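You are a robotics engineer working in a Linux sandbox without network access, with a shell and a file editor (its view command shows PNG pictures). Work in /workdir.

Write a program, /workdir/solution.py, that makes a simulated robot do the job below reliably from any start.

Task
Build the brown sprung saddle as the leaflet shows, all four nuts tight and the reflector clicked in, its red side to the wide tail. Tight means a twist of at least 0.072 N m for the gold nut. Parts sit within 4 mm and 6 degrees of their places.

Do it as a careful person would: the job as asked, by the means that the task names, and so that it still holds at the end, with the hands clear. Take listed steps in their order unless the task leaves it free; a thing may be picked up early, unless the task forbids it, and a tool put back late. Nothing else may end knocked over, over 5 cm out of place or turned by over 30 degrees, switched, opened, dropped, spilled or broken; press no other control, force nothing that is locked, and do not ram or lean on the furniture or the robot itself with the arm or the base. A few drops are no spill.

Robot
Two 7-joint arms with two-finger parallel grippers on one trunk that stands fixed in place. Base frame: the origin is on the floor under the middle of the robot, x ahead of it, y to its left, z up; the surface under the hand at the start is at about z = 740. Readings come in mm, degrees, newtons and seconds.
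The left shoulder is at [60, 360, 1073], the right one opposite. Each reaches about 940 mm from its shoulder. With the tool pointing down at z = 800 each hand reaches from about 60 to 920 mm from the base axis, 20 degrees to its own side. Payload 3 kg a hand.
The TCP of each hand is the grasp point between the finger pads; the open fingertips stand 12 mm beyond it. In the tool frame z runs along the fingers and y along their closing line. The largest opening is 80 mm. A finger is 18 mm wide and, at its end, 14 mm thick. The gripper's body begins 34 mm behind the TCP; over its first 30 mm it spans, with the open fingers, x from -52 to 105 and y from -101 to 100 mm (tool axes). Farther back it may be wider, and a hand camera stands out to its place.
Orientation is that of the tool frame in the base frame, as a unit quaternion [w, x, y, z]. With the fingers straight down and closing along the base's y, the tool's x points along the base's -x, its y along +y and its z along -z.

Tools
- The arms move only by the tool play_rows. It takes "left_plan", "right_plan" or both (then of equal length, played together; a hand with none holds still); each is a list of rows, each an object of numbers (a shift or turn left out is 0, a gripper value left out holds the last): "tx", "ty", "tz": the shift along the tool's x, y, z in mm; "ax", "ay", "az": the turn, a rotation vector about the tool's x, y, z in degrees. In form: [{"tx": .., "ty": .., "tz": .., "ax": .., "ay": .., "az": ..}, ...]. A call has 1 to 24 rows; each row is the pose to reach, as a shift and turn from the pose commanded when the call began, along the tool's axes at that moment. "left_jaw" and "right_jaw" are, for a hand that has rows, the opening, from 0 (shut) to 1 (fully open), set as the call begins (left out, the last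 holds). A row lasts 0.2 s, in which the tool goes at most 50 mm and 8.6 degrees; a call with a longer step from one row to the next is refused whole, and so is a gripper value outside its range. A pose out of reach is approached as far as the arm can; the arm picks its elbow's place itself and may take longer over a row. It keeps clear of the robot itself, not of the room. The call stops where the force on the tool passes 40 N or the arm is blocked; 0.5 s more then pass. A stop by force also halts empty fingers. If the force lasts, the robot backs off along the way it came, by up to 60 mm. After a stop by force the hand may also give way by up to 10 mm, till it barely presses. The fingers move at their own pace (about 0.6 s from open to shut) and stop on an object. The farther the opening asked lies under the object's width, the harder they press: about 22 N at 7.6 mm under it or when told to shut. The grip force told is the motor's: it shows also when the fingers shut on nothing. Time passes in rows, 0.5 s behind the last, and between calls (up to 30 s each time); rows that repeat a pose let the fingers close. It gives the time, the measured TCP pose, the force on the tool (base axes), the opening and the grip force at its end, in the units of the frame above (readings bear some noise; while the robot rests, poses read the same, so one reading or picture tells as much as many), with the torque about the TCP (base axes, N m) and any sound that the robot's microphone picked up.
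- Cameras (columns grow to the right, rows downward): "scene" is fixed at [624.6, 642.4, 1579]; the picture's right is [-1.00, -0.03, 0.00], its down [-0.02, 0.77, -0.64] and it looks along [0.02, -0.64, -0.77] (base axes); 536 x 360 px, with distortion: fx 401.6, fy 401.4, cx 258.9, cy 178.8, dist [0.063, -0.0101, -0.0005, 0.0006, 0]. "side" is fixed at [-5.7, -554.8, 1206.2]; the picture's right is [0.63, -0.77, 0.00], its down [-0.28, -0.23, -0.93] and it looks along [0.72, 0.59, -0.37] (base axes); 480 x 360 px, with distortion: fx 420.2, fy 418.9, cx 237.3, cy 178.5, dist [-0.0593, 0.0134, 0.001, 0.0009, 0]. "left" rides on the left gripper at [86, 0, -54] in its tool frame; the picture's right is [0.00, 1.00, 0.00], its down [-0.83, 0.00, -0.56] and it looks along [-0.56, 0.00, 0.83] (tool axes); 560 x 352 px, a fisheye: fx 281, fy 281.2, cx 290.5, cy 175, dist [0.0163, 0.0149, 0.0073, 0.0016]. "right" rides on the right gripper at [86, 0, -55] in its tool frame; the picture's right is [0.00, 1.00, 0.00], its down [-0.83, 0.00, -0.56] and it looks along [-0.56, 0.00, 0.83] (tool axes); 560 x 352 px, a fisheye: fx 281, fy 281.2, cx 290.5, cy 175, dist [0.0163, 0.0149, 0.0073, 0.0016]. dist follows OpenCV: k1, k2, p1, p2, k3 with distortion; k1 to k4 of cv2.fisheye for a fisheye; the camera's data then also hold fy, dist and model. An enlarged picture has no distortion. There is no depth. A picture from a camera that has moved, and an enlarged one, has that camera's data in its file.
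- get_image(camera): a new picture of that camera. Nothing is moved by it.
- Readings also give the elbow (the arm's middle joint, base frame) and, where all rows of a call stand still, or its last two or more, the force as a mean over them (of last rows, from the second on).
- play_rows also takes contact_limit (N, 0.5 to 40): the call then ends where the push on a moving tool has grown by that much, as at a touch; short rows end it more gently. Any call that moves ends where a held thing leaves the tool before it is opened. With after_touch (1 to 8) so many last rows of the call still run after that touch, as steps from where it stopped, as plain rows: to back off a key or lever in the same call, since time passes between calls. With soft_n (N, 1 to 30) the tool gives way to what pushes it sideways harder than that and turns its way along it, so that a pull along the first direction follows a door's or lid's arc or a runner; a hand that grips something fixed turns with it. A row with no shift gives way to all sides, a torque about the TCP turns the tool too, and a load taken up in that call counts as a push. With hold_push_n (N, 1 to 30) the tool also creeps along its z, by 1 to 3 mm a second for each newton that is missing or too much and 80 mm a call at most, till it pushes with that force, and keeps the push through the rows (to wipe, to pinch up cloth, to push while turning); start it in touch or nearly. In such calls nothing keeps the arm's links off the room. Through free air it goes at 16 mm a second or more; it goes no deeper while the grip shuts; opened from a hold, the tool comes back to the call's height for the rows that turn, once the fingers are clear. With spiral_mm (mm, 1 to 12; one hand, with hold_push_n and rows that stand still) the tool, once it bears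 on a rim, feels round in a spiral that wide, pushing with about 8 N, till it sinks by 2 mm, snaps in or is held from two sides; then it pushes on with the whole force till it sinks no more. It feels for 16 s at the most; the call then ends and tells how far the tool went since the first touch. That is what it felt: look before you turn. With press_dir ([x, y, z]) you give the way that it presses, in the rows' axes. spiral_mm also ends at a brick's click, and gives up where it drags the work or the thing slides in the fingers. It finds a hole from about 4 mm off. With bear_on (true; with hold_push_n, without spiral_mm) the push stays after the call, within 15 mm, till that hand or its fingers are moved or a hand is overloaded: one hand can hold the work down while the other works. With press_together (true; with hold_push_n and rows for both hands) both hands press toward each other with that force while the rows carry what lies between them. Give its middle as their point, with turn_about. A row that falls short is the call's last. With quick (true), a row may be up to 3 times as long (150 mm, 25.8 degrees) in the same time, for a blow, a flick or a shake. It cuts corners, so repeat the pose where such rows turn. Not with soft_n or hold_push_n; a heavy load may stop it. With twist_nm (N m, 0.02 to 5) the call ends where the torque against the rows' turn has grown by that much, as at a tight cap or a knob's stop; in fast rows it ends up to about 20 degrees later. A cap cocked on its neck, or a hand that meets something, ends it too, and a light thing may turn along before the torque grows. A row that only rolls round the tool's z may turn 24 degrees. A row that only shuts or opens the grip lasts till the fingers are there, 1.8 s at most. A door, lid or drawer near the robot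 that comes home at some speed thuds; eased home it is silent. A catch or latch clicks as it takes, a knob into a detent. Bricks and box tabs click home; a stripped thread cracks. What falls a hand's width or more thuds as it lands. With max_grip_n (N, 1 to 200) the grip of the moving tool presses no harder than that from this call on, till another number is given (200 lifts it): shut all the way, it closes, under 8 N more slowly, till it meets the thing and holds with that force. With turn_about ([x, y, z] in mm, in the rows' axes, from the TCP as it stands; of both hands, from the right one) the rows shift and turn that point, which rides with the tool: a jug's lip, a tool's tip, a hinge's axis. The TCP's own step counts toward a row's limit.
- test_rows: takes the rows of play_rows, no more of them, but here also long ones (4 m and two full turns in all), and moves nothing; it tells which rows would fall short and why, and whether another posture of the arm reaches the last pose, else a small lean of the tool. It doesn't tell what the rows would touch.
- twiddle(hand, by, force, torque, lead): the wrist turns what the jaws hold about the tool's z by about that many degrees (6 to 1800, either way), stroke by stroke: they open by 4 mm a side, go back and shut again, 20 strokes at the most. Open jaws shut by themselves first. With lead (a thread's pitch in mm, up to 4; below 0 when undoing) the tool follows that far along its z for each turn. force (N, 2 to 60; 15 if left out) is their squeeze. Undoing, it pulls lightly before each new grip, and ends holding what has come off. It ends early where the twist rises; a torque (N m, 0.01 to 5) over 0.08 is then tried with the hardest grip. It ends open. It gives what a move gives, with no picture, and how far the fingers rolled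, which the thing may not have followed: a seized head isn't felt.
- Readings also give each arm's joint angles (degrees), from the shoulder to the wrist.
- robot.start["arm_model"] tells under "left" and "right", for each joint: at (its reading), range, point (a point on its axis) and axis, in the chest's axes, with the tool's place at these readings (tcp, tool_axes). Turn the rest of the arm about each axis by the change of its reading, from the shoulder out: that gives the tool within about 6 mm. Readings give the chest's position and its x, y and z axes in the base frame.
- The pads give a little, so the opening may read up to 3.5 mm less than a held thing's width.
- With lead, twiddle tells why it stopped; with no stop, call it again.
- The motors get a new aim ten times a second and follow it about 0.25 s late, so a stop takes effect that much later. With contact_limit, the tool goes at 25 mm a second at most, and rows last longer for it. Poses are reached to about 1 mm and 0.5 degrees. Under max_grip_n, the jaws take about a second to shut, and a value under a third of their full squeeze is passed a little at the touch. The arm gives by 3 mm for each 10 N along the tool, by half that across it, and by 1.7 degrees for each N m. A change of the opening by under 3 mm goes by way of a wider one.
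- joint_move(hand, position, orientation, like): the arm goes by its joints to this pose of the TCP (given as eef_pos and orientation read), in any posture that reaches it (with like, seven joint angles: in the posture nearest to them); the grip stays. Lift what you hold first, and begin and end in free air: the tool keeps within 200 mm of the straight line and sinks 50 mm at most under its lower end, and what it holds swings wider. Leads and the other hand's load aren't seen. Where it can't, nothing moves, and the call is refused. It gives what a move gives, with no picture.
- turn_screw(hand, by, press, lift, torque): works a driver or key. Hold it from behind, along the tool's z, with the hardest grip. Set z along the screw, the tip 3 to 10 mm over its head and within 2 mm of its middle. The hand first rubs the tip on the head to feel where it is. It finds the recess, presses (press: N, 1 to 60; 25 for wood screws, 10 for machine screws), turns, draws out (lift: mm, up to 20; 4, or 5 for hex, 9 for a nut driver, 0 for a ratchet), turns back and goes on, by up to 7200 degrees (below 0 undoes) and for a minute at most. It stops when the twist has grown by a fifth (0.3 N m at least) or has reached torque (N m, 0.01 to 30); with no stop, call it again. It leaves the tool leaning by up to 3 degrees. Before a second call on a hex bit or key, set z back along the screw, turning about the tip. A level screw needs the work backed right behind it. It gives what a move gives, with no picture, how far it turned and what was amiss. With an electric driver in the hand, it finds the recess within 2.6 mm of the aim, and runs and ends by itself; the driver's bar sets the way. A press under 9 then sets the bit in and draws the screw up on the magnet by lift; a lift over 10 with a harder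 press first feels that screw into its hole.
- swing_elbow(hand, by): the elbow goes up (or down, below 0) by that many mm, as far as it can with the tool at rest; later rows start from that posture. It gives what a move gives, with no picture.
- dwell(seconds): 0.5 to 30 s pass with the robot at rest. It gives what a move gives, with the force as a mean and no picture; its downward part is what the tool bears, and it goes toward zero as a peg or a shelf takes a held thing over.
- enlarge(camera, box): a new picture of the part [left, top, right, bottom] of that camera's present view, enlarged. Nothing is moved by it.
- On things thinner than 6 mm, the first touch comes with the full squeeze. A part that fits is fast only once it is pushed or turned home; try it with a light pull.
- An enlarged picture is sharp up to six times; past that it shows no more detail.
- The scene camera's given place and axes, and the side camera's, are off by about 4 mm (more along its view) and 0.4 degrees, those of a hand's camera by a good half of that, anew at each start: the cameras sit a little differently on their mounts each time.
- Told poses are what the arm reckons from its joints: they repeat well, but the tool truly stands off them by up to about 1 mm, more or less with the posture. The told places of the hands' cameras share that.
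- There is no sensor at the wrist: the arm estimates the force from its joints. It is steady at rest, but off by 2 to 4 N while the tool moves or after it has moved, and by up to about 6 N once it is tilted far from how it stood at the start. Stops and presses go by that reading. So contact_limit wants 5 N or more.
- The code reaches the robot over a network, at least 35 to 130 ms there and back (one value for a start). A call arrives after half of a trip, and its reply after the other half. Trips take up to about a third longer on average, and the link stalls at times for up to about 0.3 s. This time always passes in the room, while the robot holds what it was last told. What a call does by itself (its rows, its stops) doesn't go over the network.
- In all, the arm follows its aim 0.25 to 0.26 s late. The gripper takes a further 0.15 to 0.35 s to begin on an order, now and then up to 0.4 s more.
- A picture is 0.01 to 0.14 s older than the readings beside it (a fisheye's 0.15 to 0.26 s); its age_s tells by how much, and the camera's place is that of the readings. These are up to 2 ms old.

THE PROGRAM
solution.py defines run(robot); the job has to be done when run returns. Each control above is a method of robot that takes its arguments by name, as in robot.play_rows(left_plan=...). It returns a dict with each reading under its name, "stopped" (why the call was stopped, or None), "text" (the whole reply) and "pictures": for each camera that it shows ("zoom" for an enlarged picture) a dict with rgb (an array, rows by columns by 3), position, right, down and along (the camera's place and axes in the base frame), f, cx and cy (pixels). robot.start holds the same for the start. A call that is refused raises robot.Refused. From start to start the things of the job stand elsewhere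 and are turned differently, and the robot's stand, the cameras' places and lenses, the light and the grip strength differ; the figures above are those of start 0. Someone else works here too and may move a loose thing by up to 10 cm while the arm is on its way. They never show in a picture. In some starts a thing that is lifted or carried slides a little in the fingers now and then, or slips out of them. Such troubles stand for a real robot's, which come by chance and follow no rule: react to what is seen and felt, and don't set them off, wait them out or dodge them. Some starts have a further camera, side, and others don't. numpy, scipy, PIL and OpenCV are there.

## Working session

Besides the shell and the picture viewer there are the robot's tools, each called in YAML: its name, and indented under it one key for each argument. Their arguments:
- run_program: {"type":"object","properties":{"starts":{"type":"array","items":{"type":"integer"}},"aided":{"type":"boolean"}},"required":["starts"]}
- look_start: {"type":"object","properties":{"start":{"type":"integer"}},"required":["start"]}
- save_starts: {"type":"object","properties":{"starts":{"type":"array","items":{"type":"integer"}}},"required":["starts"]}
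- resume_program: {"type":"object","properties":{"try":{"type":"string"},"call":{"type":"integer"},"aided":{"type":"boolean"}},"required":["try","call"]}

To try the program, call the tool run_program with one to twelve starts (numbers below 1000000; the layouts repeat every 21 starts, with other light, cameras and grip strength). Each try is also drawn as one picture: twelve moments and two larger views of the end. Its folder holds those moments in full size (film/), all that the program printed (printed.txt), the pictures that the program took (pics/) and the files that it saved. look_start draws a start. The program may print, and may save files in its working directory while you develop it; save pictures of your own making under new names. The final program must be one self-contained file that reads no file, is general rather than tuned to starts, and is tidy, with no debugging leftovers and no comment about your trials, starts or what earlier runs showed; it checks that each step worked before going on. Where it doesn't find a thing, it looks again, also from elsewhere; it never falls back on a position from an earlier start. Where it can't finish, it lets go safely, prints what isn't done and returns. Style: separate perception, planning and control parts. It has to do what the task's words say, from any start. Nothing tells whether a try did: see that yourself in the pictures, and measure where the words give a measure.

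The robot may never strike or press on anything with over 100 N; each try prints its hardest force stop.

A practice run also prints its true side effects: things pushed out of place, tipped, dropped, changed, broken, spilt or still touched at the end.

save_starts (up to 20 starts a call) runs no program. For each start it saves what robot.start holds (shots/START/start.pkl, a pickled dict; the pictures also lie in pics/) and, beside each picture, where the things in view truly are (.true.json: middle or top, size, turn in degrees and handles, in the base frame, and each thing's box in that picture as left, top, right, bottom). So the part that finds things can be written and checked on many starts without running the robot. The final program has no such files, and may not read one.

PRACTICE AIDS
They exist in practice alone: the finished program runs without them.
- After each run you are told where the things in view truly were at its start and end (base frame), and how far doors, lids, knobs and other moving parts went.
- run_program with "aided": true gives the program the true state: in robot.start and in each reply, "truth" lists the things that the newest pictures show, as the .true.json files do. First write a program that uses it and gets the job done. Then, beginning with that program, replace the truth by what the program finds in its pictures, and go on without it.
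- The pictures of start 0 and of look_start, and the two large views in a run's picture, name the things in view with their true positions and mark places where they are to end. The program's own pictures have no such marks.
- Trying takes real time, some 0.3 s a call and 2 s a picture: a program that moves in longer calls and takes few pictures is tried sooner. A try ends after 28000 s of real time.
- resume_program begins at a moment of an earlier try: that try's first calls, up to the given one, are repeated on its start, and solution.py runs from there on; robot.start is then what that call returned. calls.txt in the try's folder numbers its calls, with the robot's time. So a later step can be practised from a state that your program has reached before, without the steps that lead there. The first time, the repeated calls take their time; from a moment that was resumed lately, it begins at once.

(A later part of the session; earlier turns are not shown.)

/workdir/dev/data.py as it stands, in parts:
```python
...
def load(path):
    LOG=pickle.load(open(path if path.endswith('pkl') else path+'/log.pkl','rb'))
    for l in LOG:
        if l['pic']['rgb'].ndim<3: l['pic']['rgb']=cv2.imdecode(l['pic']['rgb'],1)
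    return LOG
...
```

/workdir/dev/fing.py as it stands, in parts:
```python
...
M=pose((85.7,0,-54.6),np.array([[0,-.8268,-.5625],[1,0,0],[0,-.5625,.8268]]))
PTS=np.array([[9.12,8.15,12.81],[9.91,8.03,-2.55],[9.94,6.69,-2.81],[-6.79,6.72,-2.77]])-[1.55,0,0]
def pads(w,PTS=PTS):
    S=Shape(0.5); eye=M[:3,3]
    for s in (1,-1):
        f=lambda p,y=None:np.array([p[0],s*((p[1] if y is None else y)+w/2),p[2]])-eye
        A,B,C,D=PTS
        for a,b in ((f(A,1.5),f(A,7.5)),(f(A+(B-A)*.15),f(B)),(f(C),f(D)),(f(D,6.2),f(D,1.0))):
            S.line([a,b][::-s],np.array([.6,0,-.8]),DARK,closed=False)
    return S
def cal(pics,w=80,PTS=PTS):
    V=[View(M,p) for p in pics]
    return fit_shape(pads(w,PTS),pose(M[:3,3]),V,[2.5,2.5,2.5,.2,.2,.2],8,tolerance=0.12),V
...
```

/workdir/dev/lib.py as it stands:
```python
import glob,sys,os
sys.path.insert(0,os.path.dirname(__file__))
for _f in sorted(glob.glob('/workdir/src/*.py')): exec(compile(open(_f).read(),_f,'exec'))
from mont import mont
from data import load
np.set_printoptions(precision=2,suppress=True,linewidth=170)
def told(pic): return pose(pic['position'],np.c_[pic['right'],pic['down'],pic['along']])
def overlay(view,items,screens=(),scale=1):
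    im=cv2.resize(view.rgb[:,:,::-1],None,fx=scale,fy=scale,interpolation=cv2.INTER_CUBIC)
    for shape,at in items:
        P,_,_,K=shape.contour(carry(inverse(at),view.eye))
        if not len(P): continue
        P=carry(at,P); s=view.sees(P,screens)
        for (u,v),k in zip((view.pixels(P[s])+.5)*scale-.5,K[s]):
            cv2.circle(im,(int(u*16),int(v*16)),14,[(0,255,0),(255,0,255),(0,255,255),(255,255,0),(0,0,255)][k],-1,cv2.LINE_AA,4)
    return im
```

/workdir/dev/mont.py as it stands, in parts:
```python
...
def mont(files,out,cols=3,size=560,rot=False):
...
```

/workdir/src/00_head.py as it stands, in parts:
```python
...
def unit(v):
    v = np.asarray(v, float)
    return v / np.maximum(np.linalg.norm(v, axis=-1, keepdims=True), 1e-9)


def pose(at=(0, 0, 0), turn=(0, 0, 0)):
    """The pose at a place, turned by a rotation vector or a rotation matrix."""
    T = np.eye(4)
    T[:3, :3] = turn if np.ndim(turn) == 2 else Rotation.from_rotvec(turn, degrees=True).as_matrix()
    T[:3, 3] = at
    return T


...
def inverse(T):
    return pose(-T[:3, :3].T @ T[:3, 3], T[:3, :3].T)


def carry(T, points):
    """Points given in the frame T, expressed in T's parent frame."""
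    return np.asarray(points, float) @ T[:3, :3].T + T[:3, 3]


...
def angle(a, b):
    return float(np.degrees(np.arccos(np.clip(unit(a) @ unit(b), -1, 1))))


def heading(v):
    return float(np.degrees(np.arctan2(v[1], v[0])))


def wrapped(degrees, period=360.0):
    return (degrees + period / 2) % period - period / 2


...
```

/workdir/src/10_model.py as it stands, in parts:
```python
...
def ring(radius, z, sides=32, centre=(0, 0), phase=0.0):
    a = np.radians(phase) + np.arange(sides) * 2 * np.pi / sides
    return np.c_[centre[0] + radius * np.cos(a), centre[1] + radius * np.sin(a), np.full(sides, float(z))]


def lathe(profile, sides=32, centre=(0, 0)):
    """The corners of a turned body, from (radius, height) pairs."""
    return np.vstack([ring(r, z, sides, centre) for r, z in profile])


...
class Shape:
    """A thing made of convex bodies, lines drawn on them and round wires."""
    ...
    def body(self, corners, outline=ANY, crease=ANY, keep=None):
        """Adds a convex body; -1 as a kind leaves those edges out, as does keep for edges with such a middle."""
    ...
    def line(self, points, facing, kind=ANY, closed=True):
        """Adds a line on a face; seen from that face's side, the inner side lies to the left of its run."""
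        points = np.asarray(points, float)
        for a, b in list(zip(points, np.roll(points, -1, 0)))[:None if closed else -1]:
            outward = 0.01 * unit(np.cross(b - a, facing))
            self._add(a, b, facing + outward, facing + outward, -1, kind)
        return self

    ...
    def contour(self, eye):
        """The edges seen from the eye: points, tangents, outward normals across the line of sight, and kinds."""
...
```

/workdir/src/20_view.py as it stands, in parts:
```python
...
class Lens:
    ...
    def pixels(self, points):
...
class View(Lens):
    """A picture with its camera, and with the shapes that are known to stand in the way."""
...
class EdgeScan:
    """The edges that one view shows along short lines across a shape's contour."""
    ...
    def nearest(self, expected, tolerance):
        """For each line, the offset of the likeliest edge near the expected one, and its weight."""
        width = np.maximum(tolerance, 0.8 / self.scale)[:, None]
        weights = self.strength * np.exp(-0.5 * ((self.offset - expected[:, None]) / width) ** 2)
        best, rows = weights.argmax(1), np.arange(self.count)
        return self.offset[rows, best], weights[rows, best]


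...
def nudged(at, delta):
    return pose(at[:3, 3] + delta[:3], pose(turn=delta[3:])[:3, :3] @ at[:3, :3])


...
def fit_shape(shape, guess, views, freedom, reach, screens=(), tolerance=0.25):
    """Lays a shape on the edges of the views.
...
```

```bash
cd /workdir; cat > dev/dims.py <<'EOF'
import sys; sys.path.insert(0,'dev')
from fing import *
from scipy.spatial import cKDTree
from scipy.optimize import least_squares
PT=PTS+[0,0,-2.5]
_c={}
def dataset(pattern,PT=PT):
    out=[]
    for f in sorted(glob.glob(pattern)):
        LOG=load(f+'/log.pkl'); mounts={}
        for h in ('left','right'):
            r,_=cal([l['pic'] for l in LOG if l['tag'] in ('fingerL','fingerR') and l['hand']==h],80,PT+[2.5,0,-1.5])
            r,_=(fit_shape(pads(80,PT),r.at@pose((2.5,0,-1.5)),_,[2.5,2.5,2.5,.2,.2,.2],1.0,tolerance=.12),_)
            F=r.at@pose(-M[:3,3]); mounts[h]=inverse(F)@M
            assert r.support>.7,(f,h,r.support)
        for l in LOG:
            l['tool']=told(l['pic'])@inverse(M); l['view']=View(l['tool']@mounts[l['hand']],l['pic']); l['run']=f
        out+=LOG
    return out
def groups(D,name):
    G={}
    for l in D:
        if l['tag'].startswith(name): G.setdefault((l['run'],l['tag'][:-2]),[]).append(l)
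    out=[]
    for k,ls in G.items():
        c=[t for l in ls for t in (l['truth'] or []) if t['name']==k[1].split('#')[0] and np.linalg.norm(np.array(t['centre'])-ls[0]['aim'])<3]
        if c: out.append((ls,c[0]))
    return out
def fit_dims(build,p0,cases,rounds=3,tol=.3,free=6):
    p=np.array(p0,float); ats=[a for _,a in cases]
    for _ in range(rounds):
        S=build(*p); meas=[]
        for (V,_),a in zip(cases,ats):
            m=[]
            for v in V:
                sc=EdgeScan(S,a,v,2.0,())
                if not sc.count: continue
                o,w=sc.nearest(np.zeros(sc.count),tol); k=w>.3
                m.append((v,sc.pixels[k]+sc.across[k]*(o*sc.scale)[k,None],sc.across[k],sc.scale[k],w[k]))
            meas.append(m)
        def one(S,a,m):
            o=[]
            for v,px,ac,s,w in m:
                P,T,N,K=S.contour(carry(inverse(a),v.eye)); q=v.pixels(carry(a,P)); n=v.pixels(carry(a,P+.1*N))-q; t=unit(v.pixels(carry(a,P+.1*T))-q)
                n=unit(n-t*(n*t).sum(1,keepdims=True))
                i=cKDTree(np.c_[q,n*8]).query(np.c_[px,ac*8])[1]
                o.append(np.clip(((px-q[i])*n[i]).sum(1)/s,-1,1)*np.sqrt(w))
            return np.hstack(o)
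        Ss=[build(*(p+.03*e)) for e in np.eye(len(p))]
        H=np.eye(len(p))*.5; g=np.zeros(len(p)); keep=[]; rr=[]
        for a,m in zip(ats,meas):
            r=one(S,a,m); J=np.array([(one(s,a,m)-r)/.03 for s in Ss]).T; B=np.array([(one(S,nudged(a,.03*e),m)-r)/.03 for e in np.eye(6)]).T
            ok=(np.abs(J).max(1)<15)&(np.abs(B).max(1)<3); J,B,r=J[ok],B[ok],r[ok]
            Bi=np.linalg.inv(B.T@B+np.eye(6)*.02)@B.T; H+=J.T@J-J.T@B@Bi@J; g+=J.T@r-J.T@B@Bi@r; keep.append((Bi,J,r)); rr.append(r)
        dp=-np.linalg.solve(H,g); p=p+dp
        ats=[nudged(a,-Bi@(r+J@dp)) for a,(Bi,J,r) in zip(ats,keep)]
        print('dims',p,'rms',np.hstack(rr).std().round(3))
    return p,ats
def cap(R,rs,rh,t,ch):
    S=Shape(1.5).body(lathe([(R,6-t),(R,6-ch),(R-ch,6)]),YELLOW,ANY).body(lathe([(rs,-6),(rs,6-t)]),YELLOW,-1)
    return S.line(ring(rh,6,20),UP).line(ring(rh,-6,20)[::-1],-UP)
def nut(rf,tf,rc,hc,af,rh,top):
    S=Shape(.8).body(lathe([(rf,-4),(rf,-4+tf),(rc,-4+hc)],24),YELLOW,-1)
    S.body(np.vstack([ring(af/np.sqrt(3),z,6) for z in (-3.5,top)]),YELLOW,ANY)
    return S.line(ring(rh,top,20),UP)
if __name__=='__main__':
    D=dataset('runs/007*'); ims=[]
    for name,build,p0 in (('large',cap,[21,14,4.7,7,.8]),('small',cap,[16.5,10,4.7,7,.8]),('gold',nut,[8.5,.7,6.5,1.8,13,4,4])):
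        cases=[];TT=[]
        for ls,t in groups(D,name):
            V=[l['view'] for l in ls]; g=pose(t['centre'],(0,0,t['yaw'] if name=='gold' else 0))
            fr=[3,3,3,20,20,0] if name!='gold' else [2,2,2,1,1,15]
            r=fit_shape(build(*p0),g,V,fr,10 if name!='gold' else 5); r=fit_shape(build(*p0),r.at,V,np.array(fr)/2,4)
            if r.support>.4: cases.append((V,r.at)); TT.append(t)
            else: print('poor',t,r.support)
        p,ats=fit_dims(build,p0,cases,4)
        for (V,_),a,t in zip(cases,ats,TT):
            r=fit_shape(build(*p),a,V,[1,1,1,2,2,2 if name=='gold' else 0],1.5)
            print(name,r.at[:3,3]-t['centre'],round(angle(r.at[:3,2],UP),1),t['tilt'],round(r.support,2),round(wrapped(heading(r.at[:3,0])-t['yaw'],60),1))
        for k in (0,1): ims.append(overlay(cases[k][0][0],[(build(*p),ats[k])],scale=2)[260:860,260:860])
    mont(ims,'view/a.png',3,480)
EOF
time python3 dev/dims.py
```

```text
dims [21.04 14.    4.56  7.2   0.82] rms 0.13
dims [21.08 14.    4.5   7.29  0.84] rms 0.124
dims [21.12 14.    4.48  7.35  0.87] rms 0.122
dims [21.16 14.    4.47  7.37  0.9 ] rms 0.12
large [ 0.31 -3.48 -3.11] 2.4 0 0.46 -29.9
large [ 2.48 -0.18 -2.02] 1.2 0 0.61 -0.4
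large [ 3.02 -0.65 -0.63] 32.9 33 0.79 -0.6
large [ 0.47 -3.4  -3.18] 2.1 0 0.67 -14.3
large [ 0.49 -2.11 -1.9 ] 16.3 15 0.51 -19.7
large [ 2.86 -0.11 -2.33] 1.9 0 0.67 0.8
dims [16.55  9.99  4.67  7.04  0.82] rms 0.135
dims [16.62 10.1   4.64  7.18  0.85] rms 0.135
dims [16.68 10.1   4.6   7.22  0.88] rms 0.134
dims [16.74 10.11  4.57  7.23  0.9 ] rms 0.134
small [ 4.37  2.3  -2.79] 45.7 49 0.52 -5.3
small [ 2.57  0.9  -0.87] 4.0 0 0.53 9.3
small [ 3.61  4.29 -1.94] 33.8 35 0.55 0.8
small [ 4.71  0.99 -0.78] 3.8 0 0.53 -27.5
small [ 2.46 -0.35 -0.18] 35.1 36 0.61 1.7
small [ 1.72 -1.4   0.49] 24.4 20 0.57 15.6
dims [ 8.63  0.59  6.5   1.8  13.09  4.08  3.72] rms 0.136
dims [ 8.68  0.57  6.5   1.8  13.13  4.13  3.63] rms 0.135
dims [ 8.69  0.61  6.5   1.8  13.15  4.18  3.62] rms 0.135
dims [ 8.69  0.65  6.5   1.8  13.16  4.21  3.63] rms 0.135
gold [ 0.5   2.88 -1.3 ] 1.7 0 0.55 29.3
gold [ 3.39  0.88 -1.86] 0.7 0 0.57 29.4
gold [ 1.99  3.64 -1.24] 2.1 0 0.5 29.4
gold [ 4.54  0.83 -1.05] 0.4 0 0.59 29.3
gold [ 0.58  1.93 -0.65] 0.9 0 0.47 -29.1
gold [ 2.48 -0.   -0.89] 0.7 0 0.59 -29.8
real	0m18.309s
user	0m23.230s
sys	0m1.008s
```

View /workdir/view/a.png

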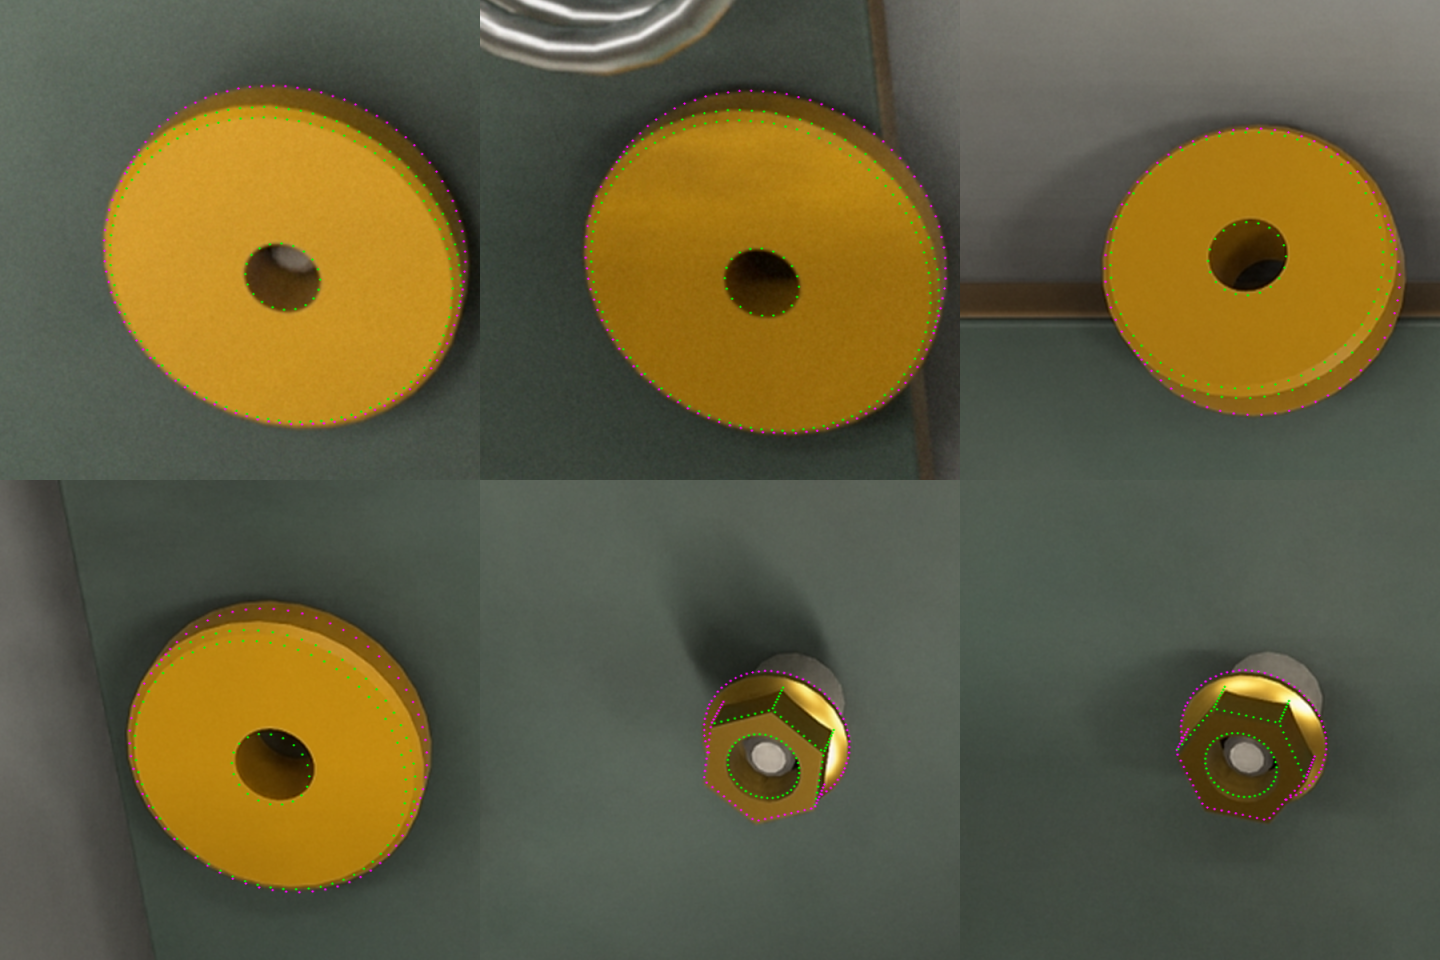

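```bash
cd /workdir && ls -la . src dev runs && cat src/00_head.py src/10_model.py
```

```text
.:
total 48
drwxr-xr-x  9 agent agent 4096 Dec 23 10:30 .
drwxr-xr-x 22 root  root  4096 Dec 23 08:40 ..
drwxr-xr-x  2 agent agent 4096 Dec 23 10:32 dev
drwxr-xr-x  2 agent agent 4096 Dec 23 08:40 pics
drwxr-xr-x 10 agent agent 4096 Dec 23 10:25 runs
drwxr-xr-x 22 agent agent 4096 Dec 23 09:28 shots
-rw-r--r--  1 agent agent 8849 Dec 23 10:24 solution.py
drwxr-xr-x  2 agent agent 4096 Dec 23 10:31 src
drwxr-xr-x  3 agent agent 4096 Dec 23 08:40 start0
drwxr-xr-x  2 agent agent 4096 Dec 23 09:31 view

dev:
total 48
drwxr-xr-x 2 agent agent 4096 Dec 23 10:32 .
drwxr-xr-x 9 agent agent 4096 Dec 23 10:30 ..
-rw-r--r-- 1 agent agent 5255 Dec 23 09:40 base.py
-rw-r--r-- 1 agent agent 3594 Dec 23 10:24 collect.py
-rw-r--r-- 1 agent agent  291 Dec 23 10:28 data.py
-rw-r--r-- 1 agent agent 4381 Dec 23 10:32 dims.py
-rw-r--r-- 1 agent agent 1378 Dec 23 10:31 fing.py
-rw-r--r-- 1 agent agent  858 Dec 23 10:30 lib.py
-rw-r--r-- 1 agent agent  877 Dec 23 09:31 mont.py
-rw-r--r-- 1 agent agent 1485 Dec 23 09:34 tri1.py

runs:
total 40
drwxr-xr-x 10 agent agent 4096 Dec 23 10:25 .
drwxr-xr-x  9 agent agent 4096 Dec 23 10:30 ..
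drwxr-xr-x  4 agent agent 4096 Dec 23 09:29 002_start0
drwxr-xr-x  4 agent agent 4096 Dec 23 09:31 003_start0
drwxr-xr-x  4 agent agent 4096 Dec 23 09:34 004_start5
drwxr-xr-x  4 agent agent 4096 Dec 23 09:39 005_start5
drwxr-xr-x  4 agent agent 4096 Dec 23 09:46 006_start5
drwxr-xr-x  4 agent agent 4096 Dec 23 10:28 007_start1
drwxr-xr-x  4 agent agent 4096 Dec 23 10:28 007_start15
drwxr-xr-x  4 agent agent 4096 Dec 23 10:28 007_start2

src:
total 32
drwxr-xr-x 2 agent agent 4096 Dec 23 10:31 .
drwxr-xr-x 9 agent agent 4096 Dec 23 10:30 ..
-rw-r--r-- 1 agent agent 1833 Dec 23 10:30 00_head.py
-rw-r--r-- 1 agent agent 5701 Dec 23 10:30 10_model.py
-rw-r--r-- 1 agent agent 9975 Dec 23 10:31 20_view.py
"""Builds the sprung saddle: springs, caps, rail frame, nuts and reflector, in the leaflet's order.

The file has four parts: the shapes of the things, perception, planning and control.
Lengths are in mm and angles in degrees; poses are 4 x 4 matrices in the robot's base frame.
"""
import itertools

import cv2
import numpy as np
from scipy.spatial import ConvexHull
from scipy.spatial.transform import Rotation

UP = np.array([0.0, 0.0, 1.0])


def unit(v):
    v = np.asarray(v, float)
    return v / np.maximum(np.linalg.norm(v, axis=-1, keepdims=True), 1e-9)


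def pose(at=(0, 0, 0), turn=(0, 0, 0)):
    """The pose at a place, turned by a rotation vector or a rotation matrix."""
    T = np.eye(4)
    T[:3, :3] = turn if np.ndim(turn) == 2 else Rotation.from_rotvec(turn, degrees=True).as_matrix()
    T[:3, 3] = at
    return T


def spin(degrees):
    return pose(turn=(0, 0, degrees))


def inverse(T):
    return pose(-T[:3, :3].T @ T[:3, 3], T[:3, :3].T)


def carry(T, points):
    """Points given in the frame T, expressed in T's parent frame."""
    return np.asarray(points, float) @ T[:3, :3].T + T[:3, 3]


def shifted(T, by):
    return pose(by) @ T


def rotvec(T):
    return Rotation.from_matrix(T[:3, :3]).as_rotvec(degrees=True)


def angle(a, b):
    return float(np.degrees(np.arccos(np.clip(unit(a) @ unit(b), -1, 1))))


def heading(v):
    return float(np.degrees(np.arctan2(v[1], v[0])))


def wrapped(degrees, period=360.0):
    return (degrees + period / 2) % period - period / 2


def distance(A, B):
    return float(np.linalg.norm(A[:3, 3] - B[:3, 3]))


def swing(a, b):
    """The smallest turn that brings direction a onto direction b."""
    axis = np.cross(a, b)
    if np.linalg.norm(axis) < 1e-9:
        axis = np.cross(a, [0.6, 0.8, 0.1])
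    return pose(turn=unit(axis) * angle(a, b))


# ======================================================================================================================
# Shapes: what the things look like, as edges that a camera can find
# ======================================================================================================================

ANY, YELLOW, DARK, RED, BRIGHT = range(5)  # what lies on the inner side of an edge


def ring(radius, z, sides=32, centre=(0, 0), phase=0.0):
    a = np.radians(phase) + np.arange(sides) * 2 * np.pi / sides
    return np.c_[centre[0] + radius * np.cos(a), centre[1] + radius * np.sin(a), np.full(sides, float(z))]


def lathe(profile, sides=32, centre=(0, 0)):
    """The corners of a turned body, from (radius, height) pairs."""
    return np.vstack([ring(r, z, sides, centre) for r, z in profile])


def block(xs, ys, zs):
    return np.array(list(itertools.product(xs, ys, zs)), float)


def along(a, b, spacing):
    n = max(1, int(round(np.linalg.norm(b - a) / spacing)))
    return a + np.outer((np.arange(n) + 0.5) / n, b - a)


def faces_of(corners):
    """The distinct face planes of the corners' convex hull, as outward normal and offset."""
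    return np.unique(np.round(ConvexHull(corners).equations, 5), axis=0)


def behind_faces(planes, points, eye, slack=0.15):
    """Which points are hidden from the eye by the convex body with these face planes."""
    start = points @ planes[:, :3].T + planes[:, 3] + slack
    rate = (eye - points) @ planes[:, :3].T
    t = -start / np.where(np.abs(rate) < 1e-9, 1e-9, rate)
    enter = np.where(rate < 0, t, 0).max(1)
    leave = np.where(rate >= 0, t, 1).min(1)
    return np.maximum(enter, 0) < np.minimum(leave, 1)


class Shape:
    """A thing made of convex bodies, lines drawn on them and round wires."""

    def __init__(self, spacing):
        self.spacing = spacing
        self.edges = np.empty((0, 14))  # point, tangent, the two faces' normals, kind as outline, kind as crease
        self.wires = np.empty((0, 8))  # point, tangent, radius, kind
        self.bodies = []

    def _add(self, a, b, n1, n2, outline, crease):
        points = along(a, b, self.spacing)
        rest = np.r_[unit(b - a), n1, n2, outline, crease]
        self.edges = np.vstack([self.edges, np.c_[points, np.tile(rest, (len(points), 1))]])

    def body(self, corners, outline=ANY, crease=ANY, keep=None):
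        """Adds a convex body; -1 as a kind leaves those edges out, as does keep for edges with such a middle."""
        hull = ConvexHull(corners)
        self.bodies.append(faces_of(corners))
        for i, (simplex, neighbours) in enumerate(zip(hull.simplices, hull.neighbors)):
            for k, j in enumerate(neighbours):
                n1, n2 = hull.equations[i, :3], hull.equations[j, :3]
                a, b = corners[np.delete(simplex, k)]
                if j > i and n1 @ n2 < 0.99999 and max(outline, crease) >= 0 and (keep is None or keep((a + b) / 2)):
                    self._add(a, b, n1, n2, outline, crease if n1 @ n2 < 0.82 else -1)
        return self

    def line(self, points, facing, kind=ANY, closed=True):
        """Adds a line on a face; seen from that face's side, the inner side lies to the left of its run."""
        points = np.asarray(points, float)
        for a, b in list(zip(points, np.roll(points, -1, 0)))[:None if closed else -1]:
            outward = 0.01 * unit(np.cross(b - a, facing))
            self._add(a, b, facing + outward, facing + outward, -1, kind)
        return self

    def wire(self, points, radius, kind=ANY):
        for a, b in zip(points[:-1], points[1:]):
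            middles = along(np.asarray(a, float), np.asarray(b, float), self.spacing)
            rest = np.r_[unit(np.subtract(b, a)), radius, kind]
            self.wires = np.vstack([self.wires, np.c_[middles, np.tile(rest, (len(middles), 1))]])
        return self

    def hides(self, points, eye):
        """Which points this shape hides from the eye; all in the shape's own frame."""
        hidden = np.zeros(len(points), bool)
        for planes in self.bodies:
            hidden |= behind_faces(planes, points, eye)
        if len(self.wires):
            rays, centres = unit(points - eye), self.wires[:, :3] - eye
            depth = rays @ centres.T
            miss = (centres ** 2).sum(1) - depth ** 2
            nearer = depth < np.linalg.norm(points - eye, axis=1)[:, None] - 0.5
            hidden |= (nearer & (miss < (0.9 * self.wires[:, 6]) ** 2)).any(1)
        return hidden

    def contour(self, eye):
        """The edges seen from the eye: points, tangents, outward normals across the line of sight, and kinds."""
        E, W = self.edges, self.wires
        sight = eye - E[:, :3]
        front1, front2 = (E[:, 6:9] * sight).sum(1) > 0, (E[:, 9:12] * sight).sum(1) > 0
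        kinds = np.where(front1 != front2, E[:, 12], np.where(front1, E[:, 13], -1))
        E, sight, kinds = E[kinds >= 0], sight[kinds >= 0], kinds[kinds >= 0]
        normals = unit(np.cross(E[:, 3:6], sight))
        mean = E[:, 6:9] + E[:, 9:12]
        drawn = (E[:, 6:9] == E[:, 9:12]).all(1, keepdims=True)
        outward = np.where(drawn, np.cross(E[:, 3:6], sight), mean)
        normals *= np.sign((normals * outward).sum(1))[:, None]
        across = unit(np.cross(W[:, 3:6], eye - W[:, :3]))
        points = np.vstack([E[:, :3], W[:, :3] + across * W[:, 6:7], W[:, :3] - across * W[:, 6:7]])
        tangents = np.vstack([E[:, 3:6], W[:, 3:6], W[:, 3:6]])
        normals = np.vstack([normals, across, -across])
        kinds = np.r_[kinds, W[:, 7], W[:, 7]].astype(int)
        seen = ~self.hides(points, eye)
        return points[seen], tangents[seen], normals[seen], kinds[seen]
```

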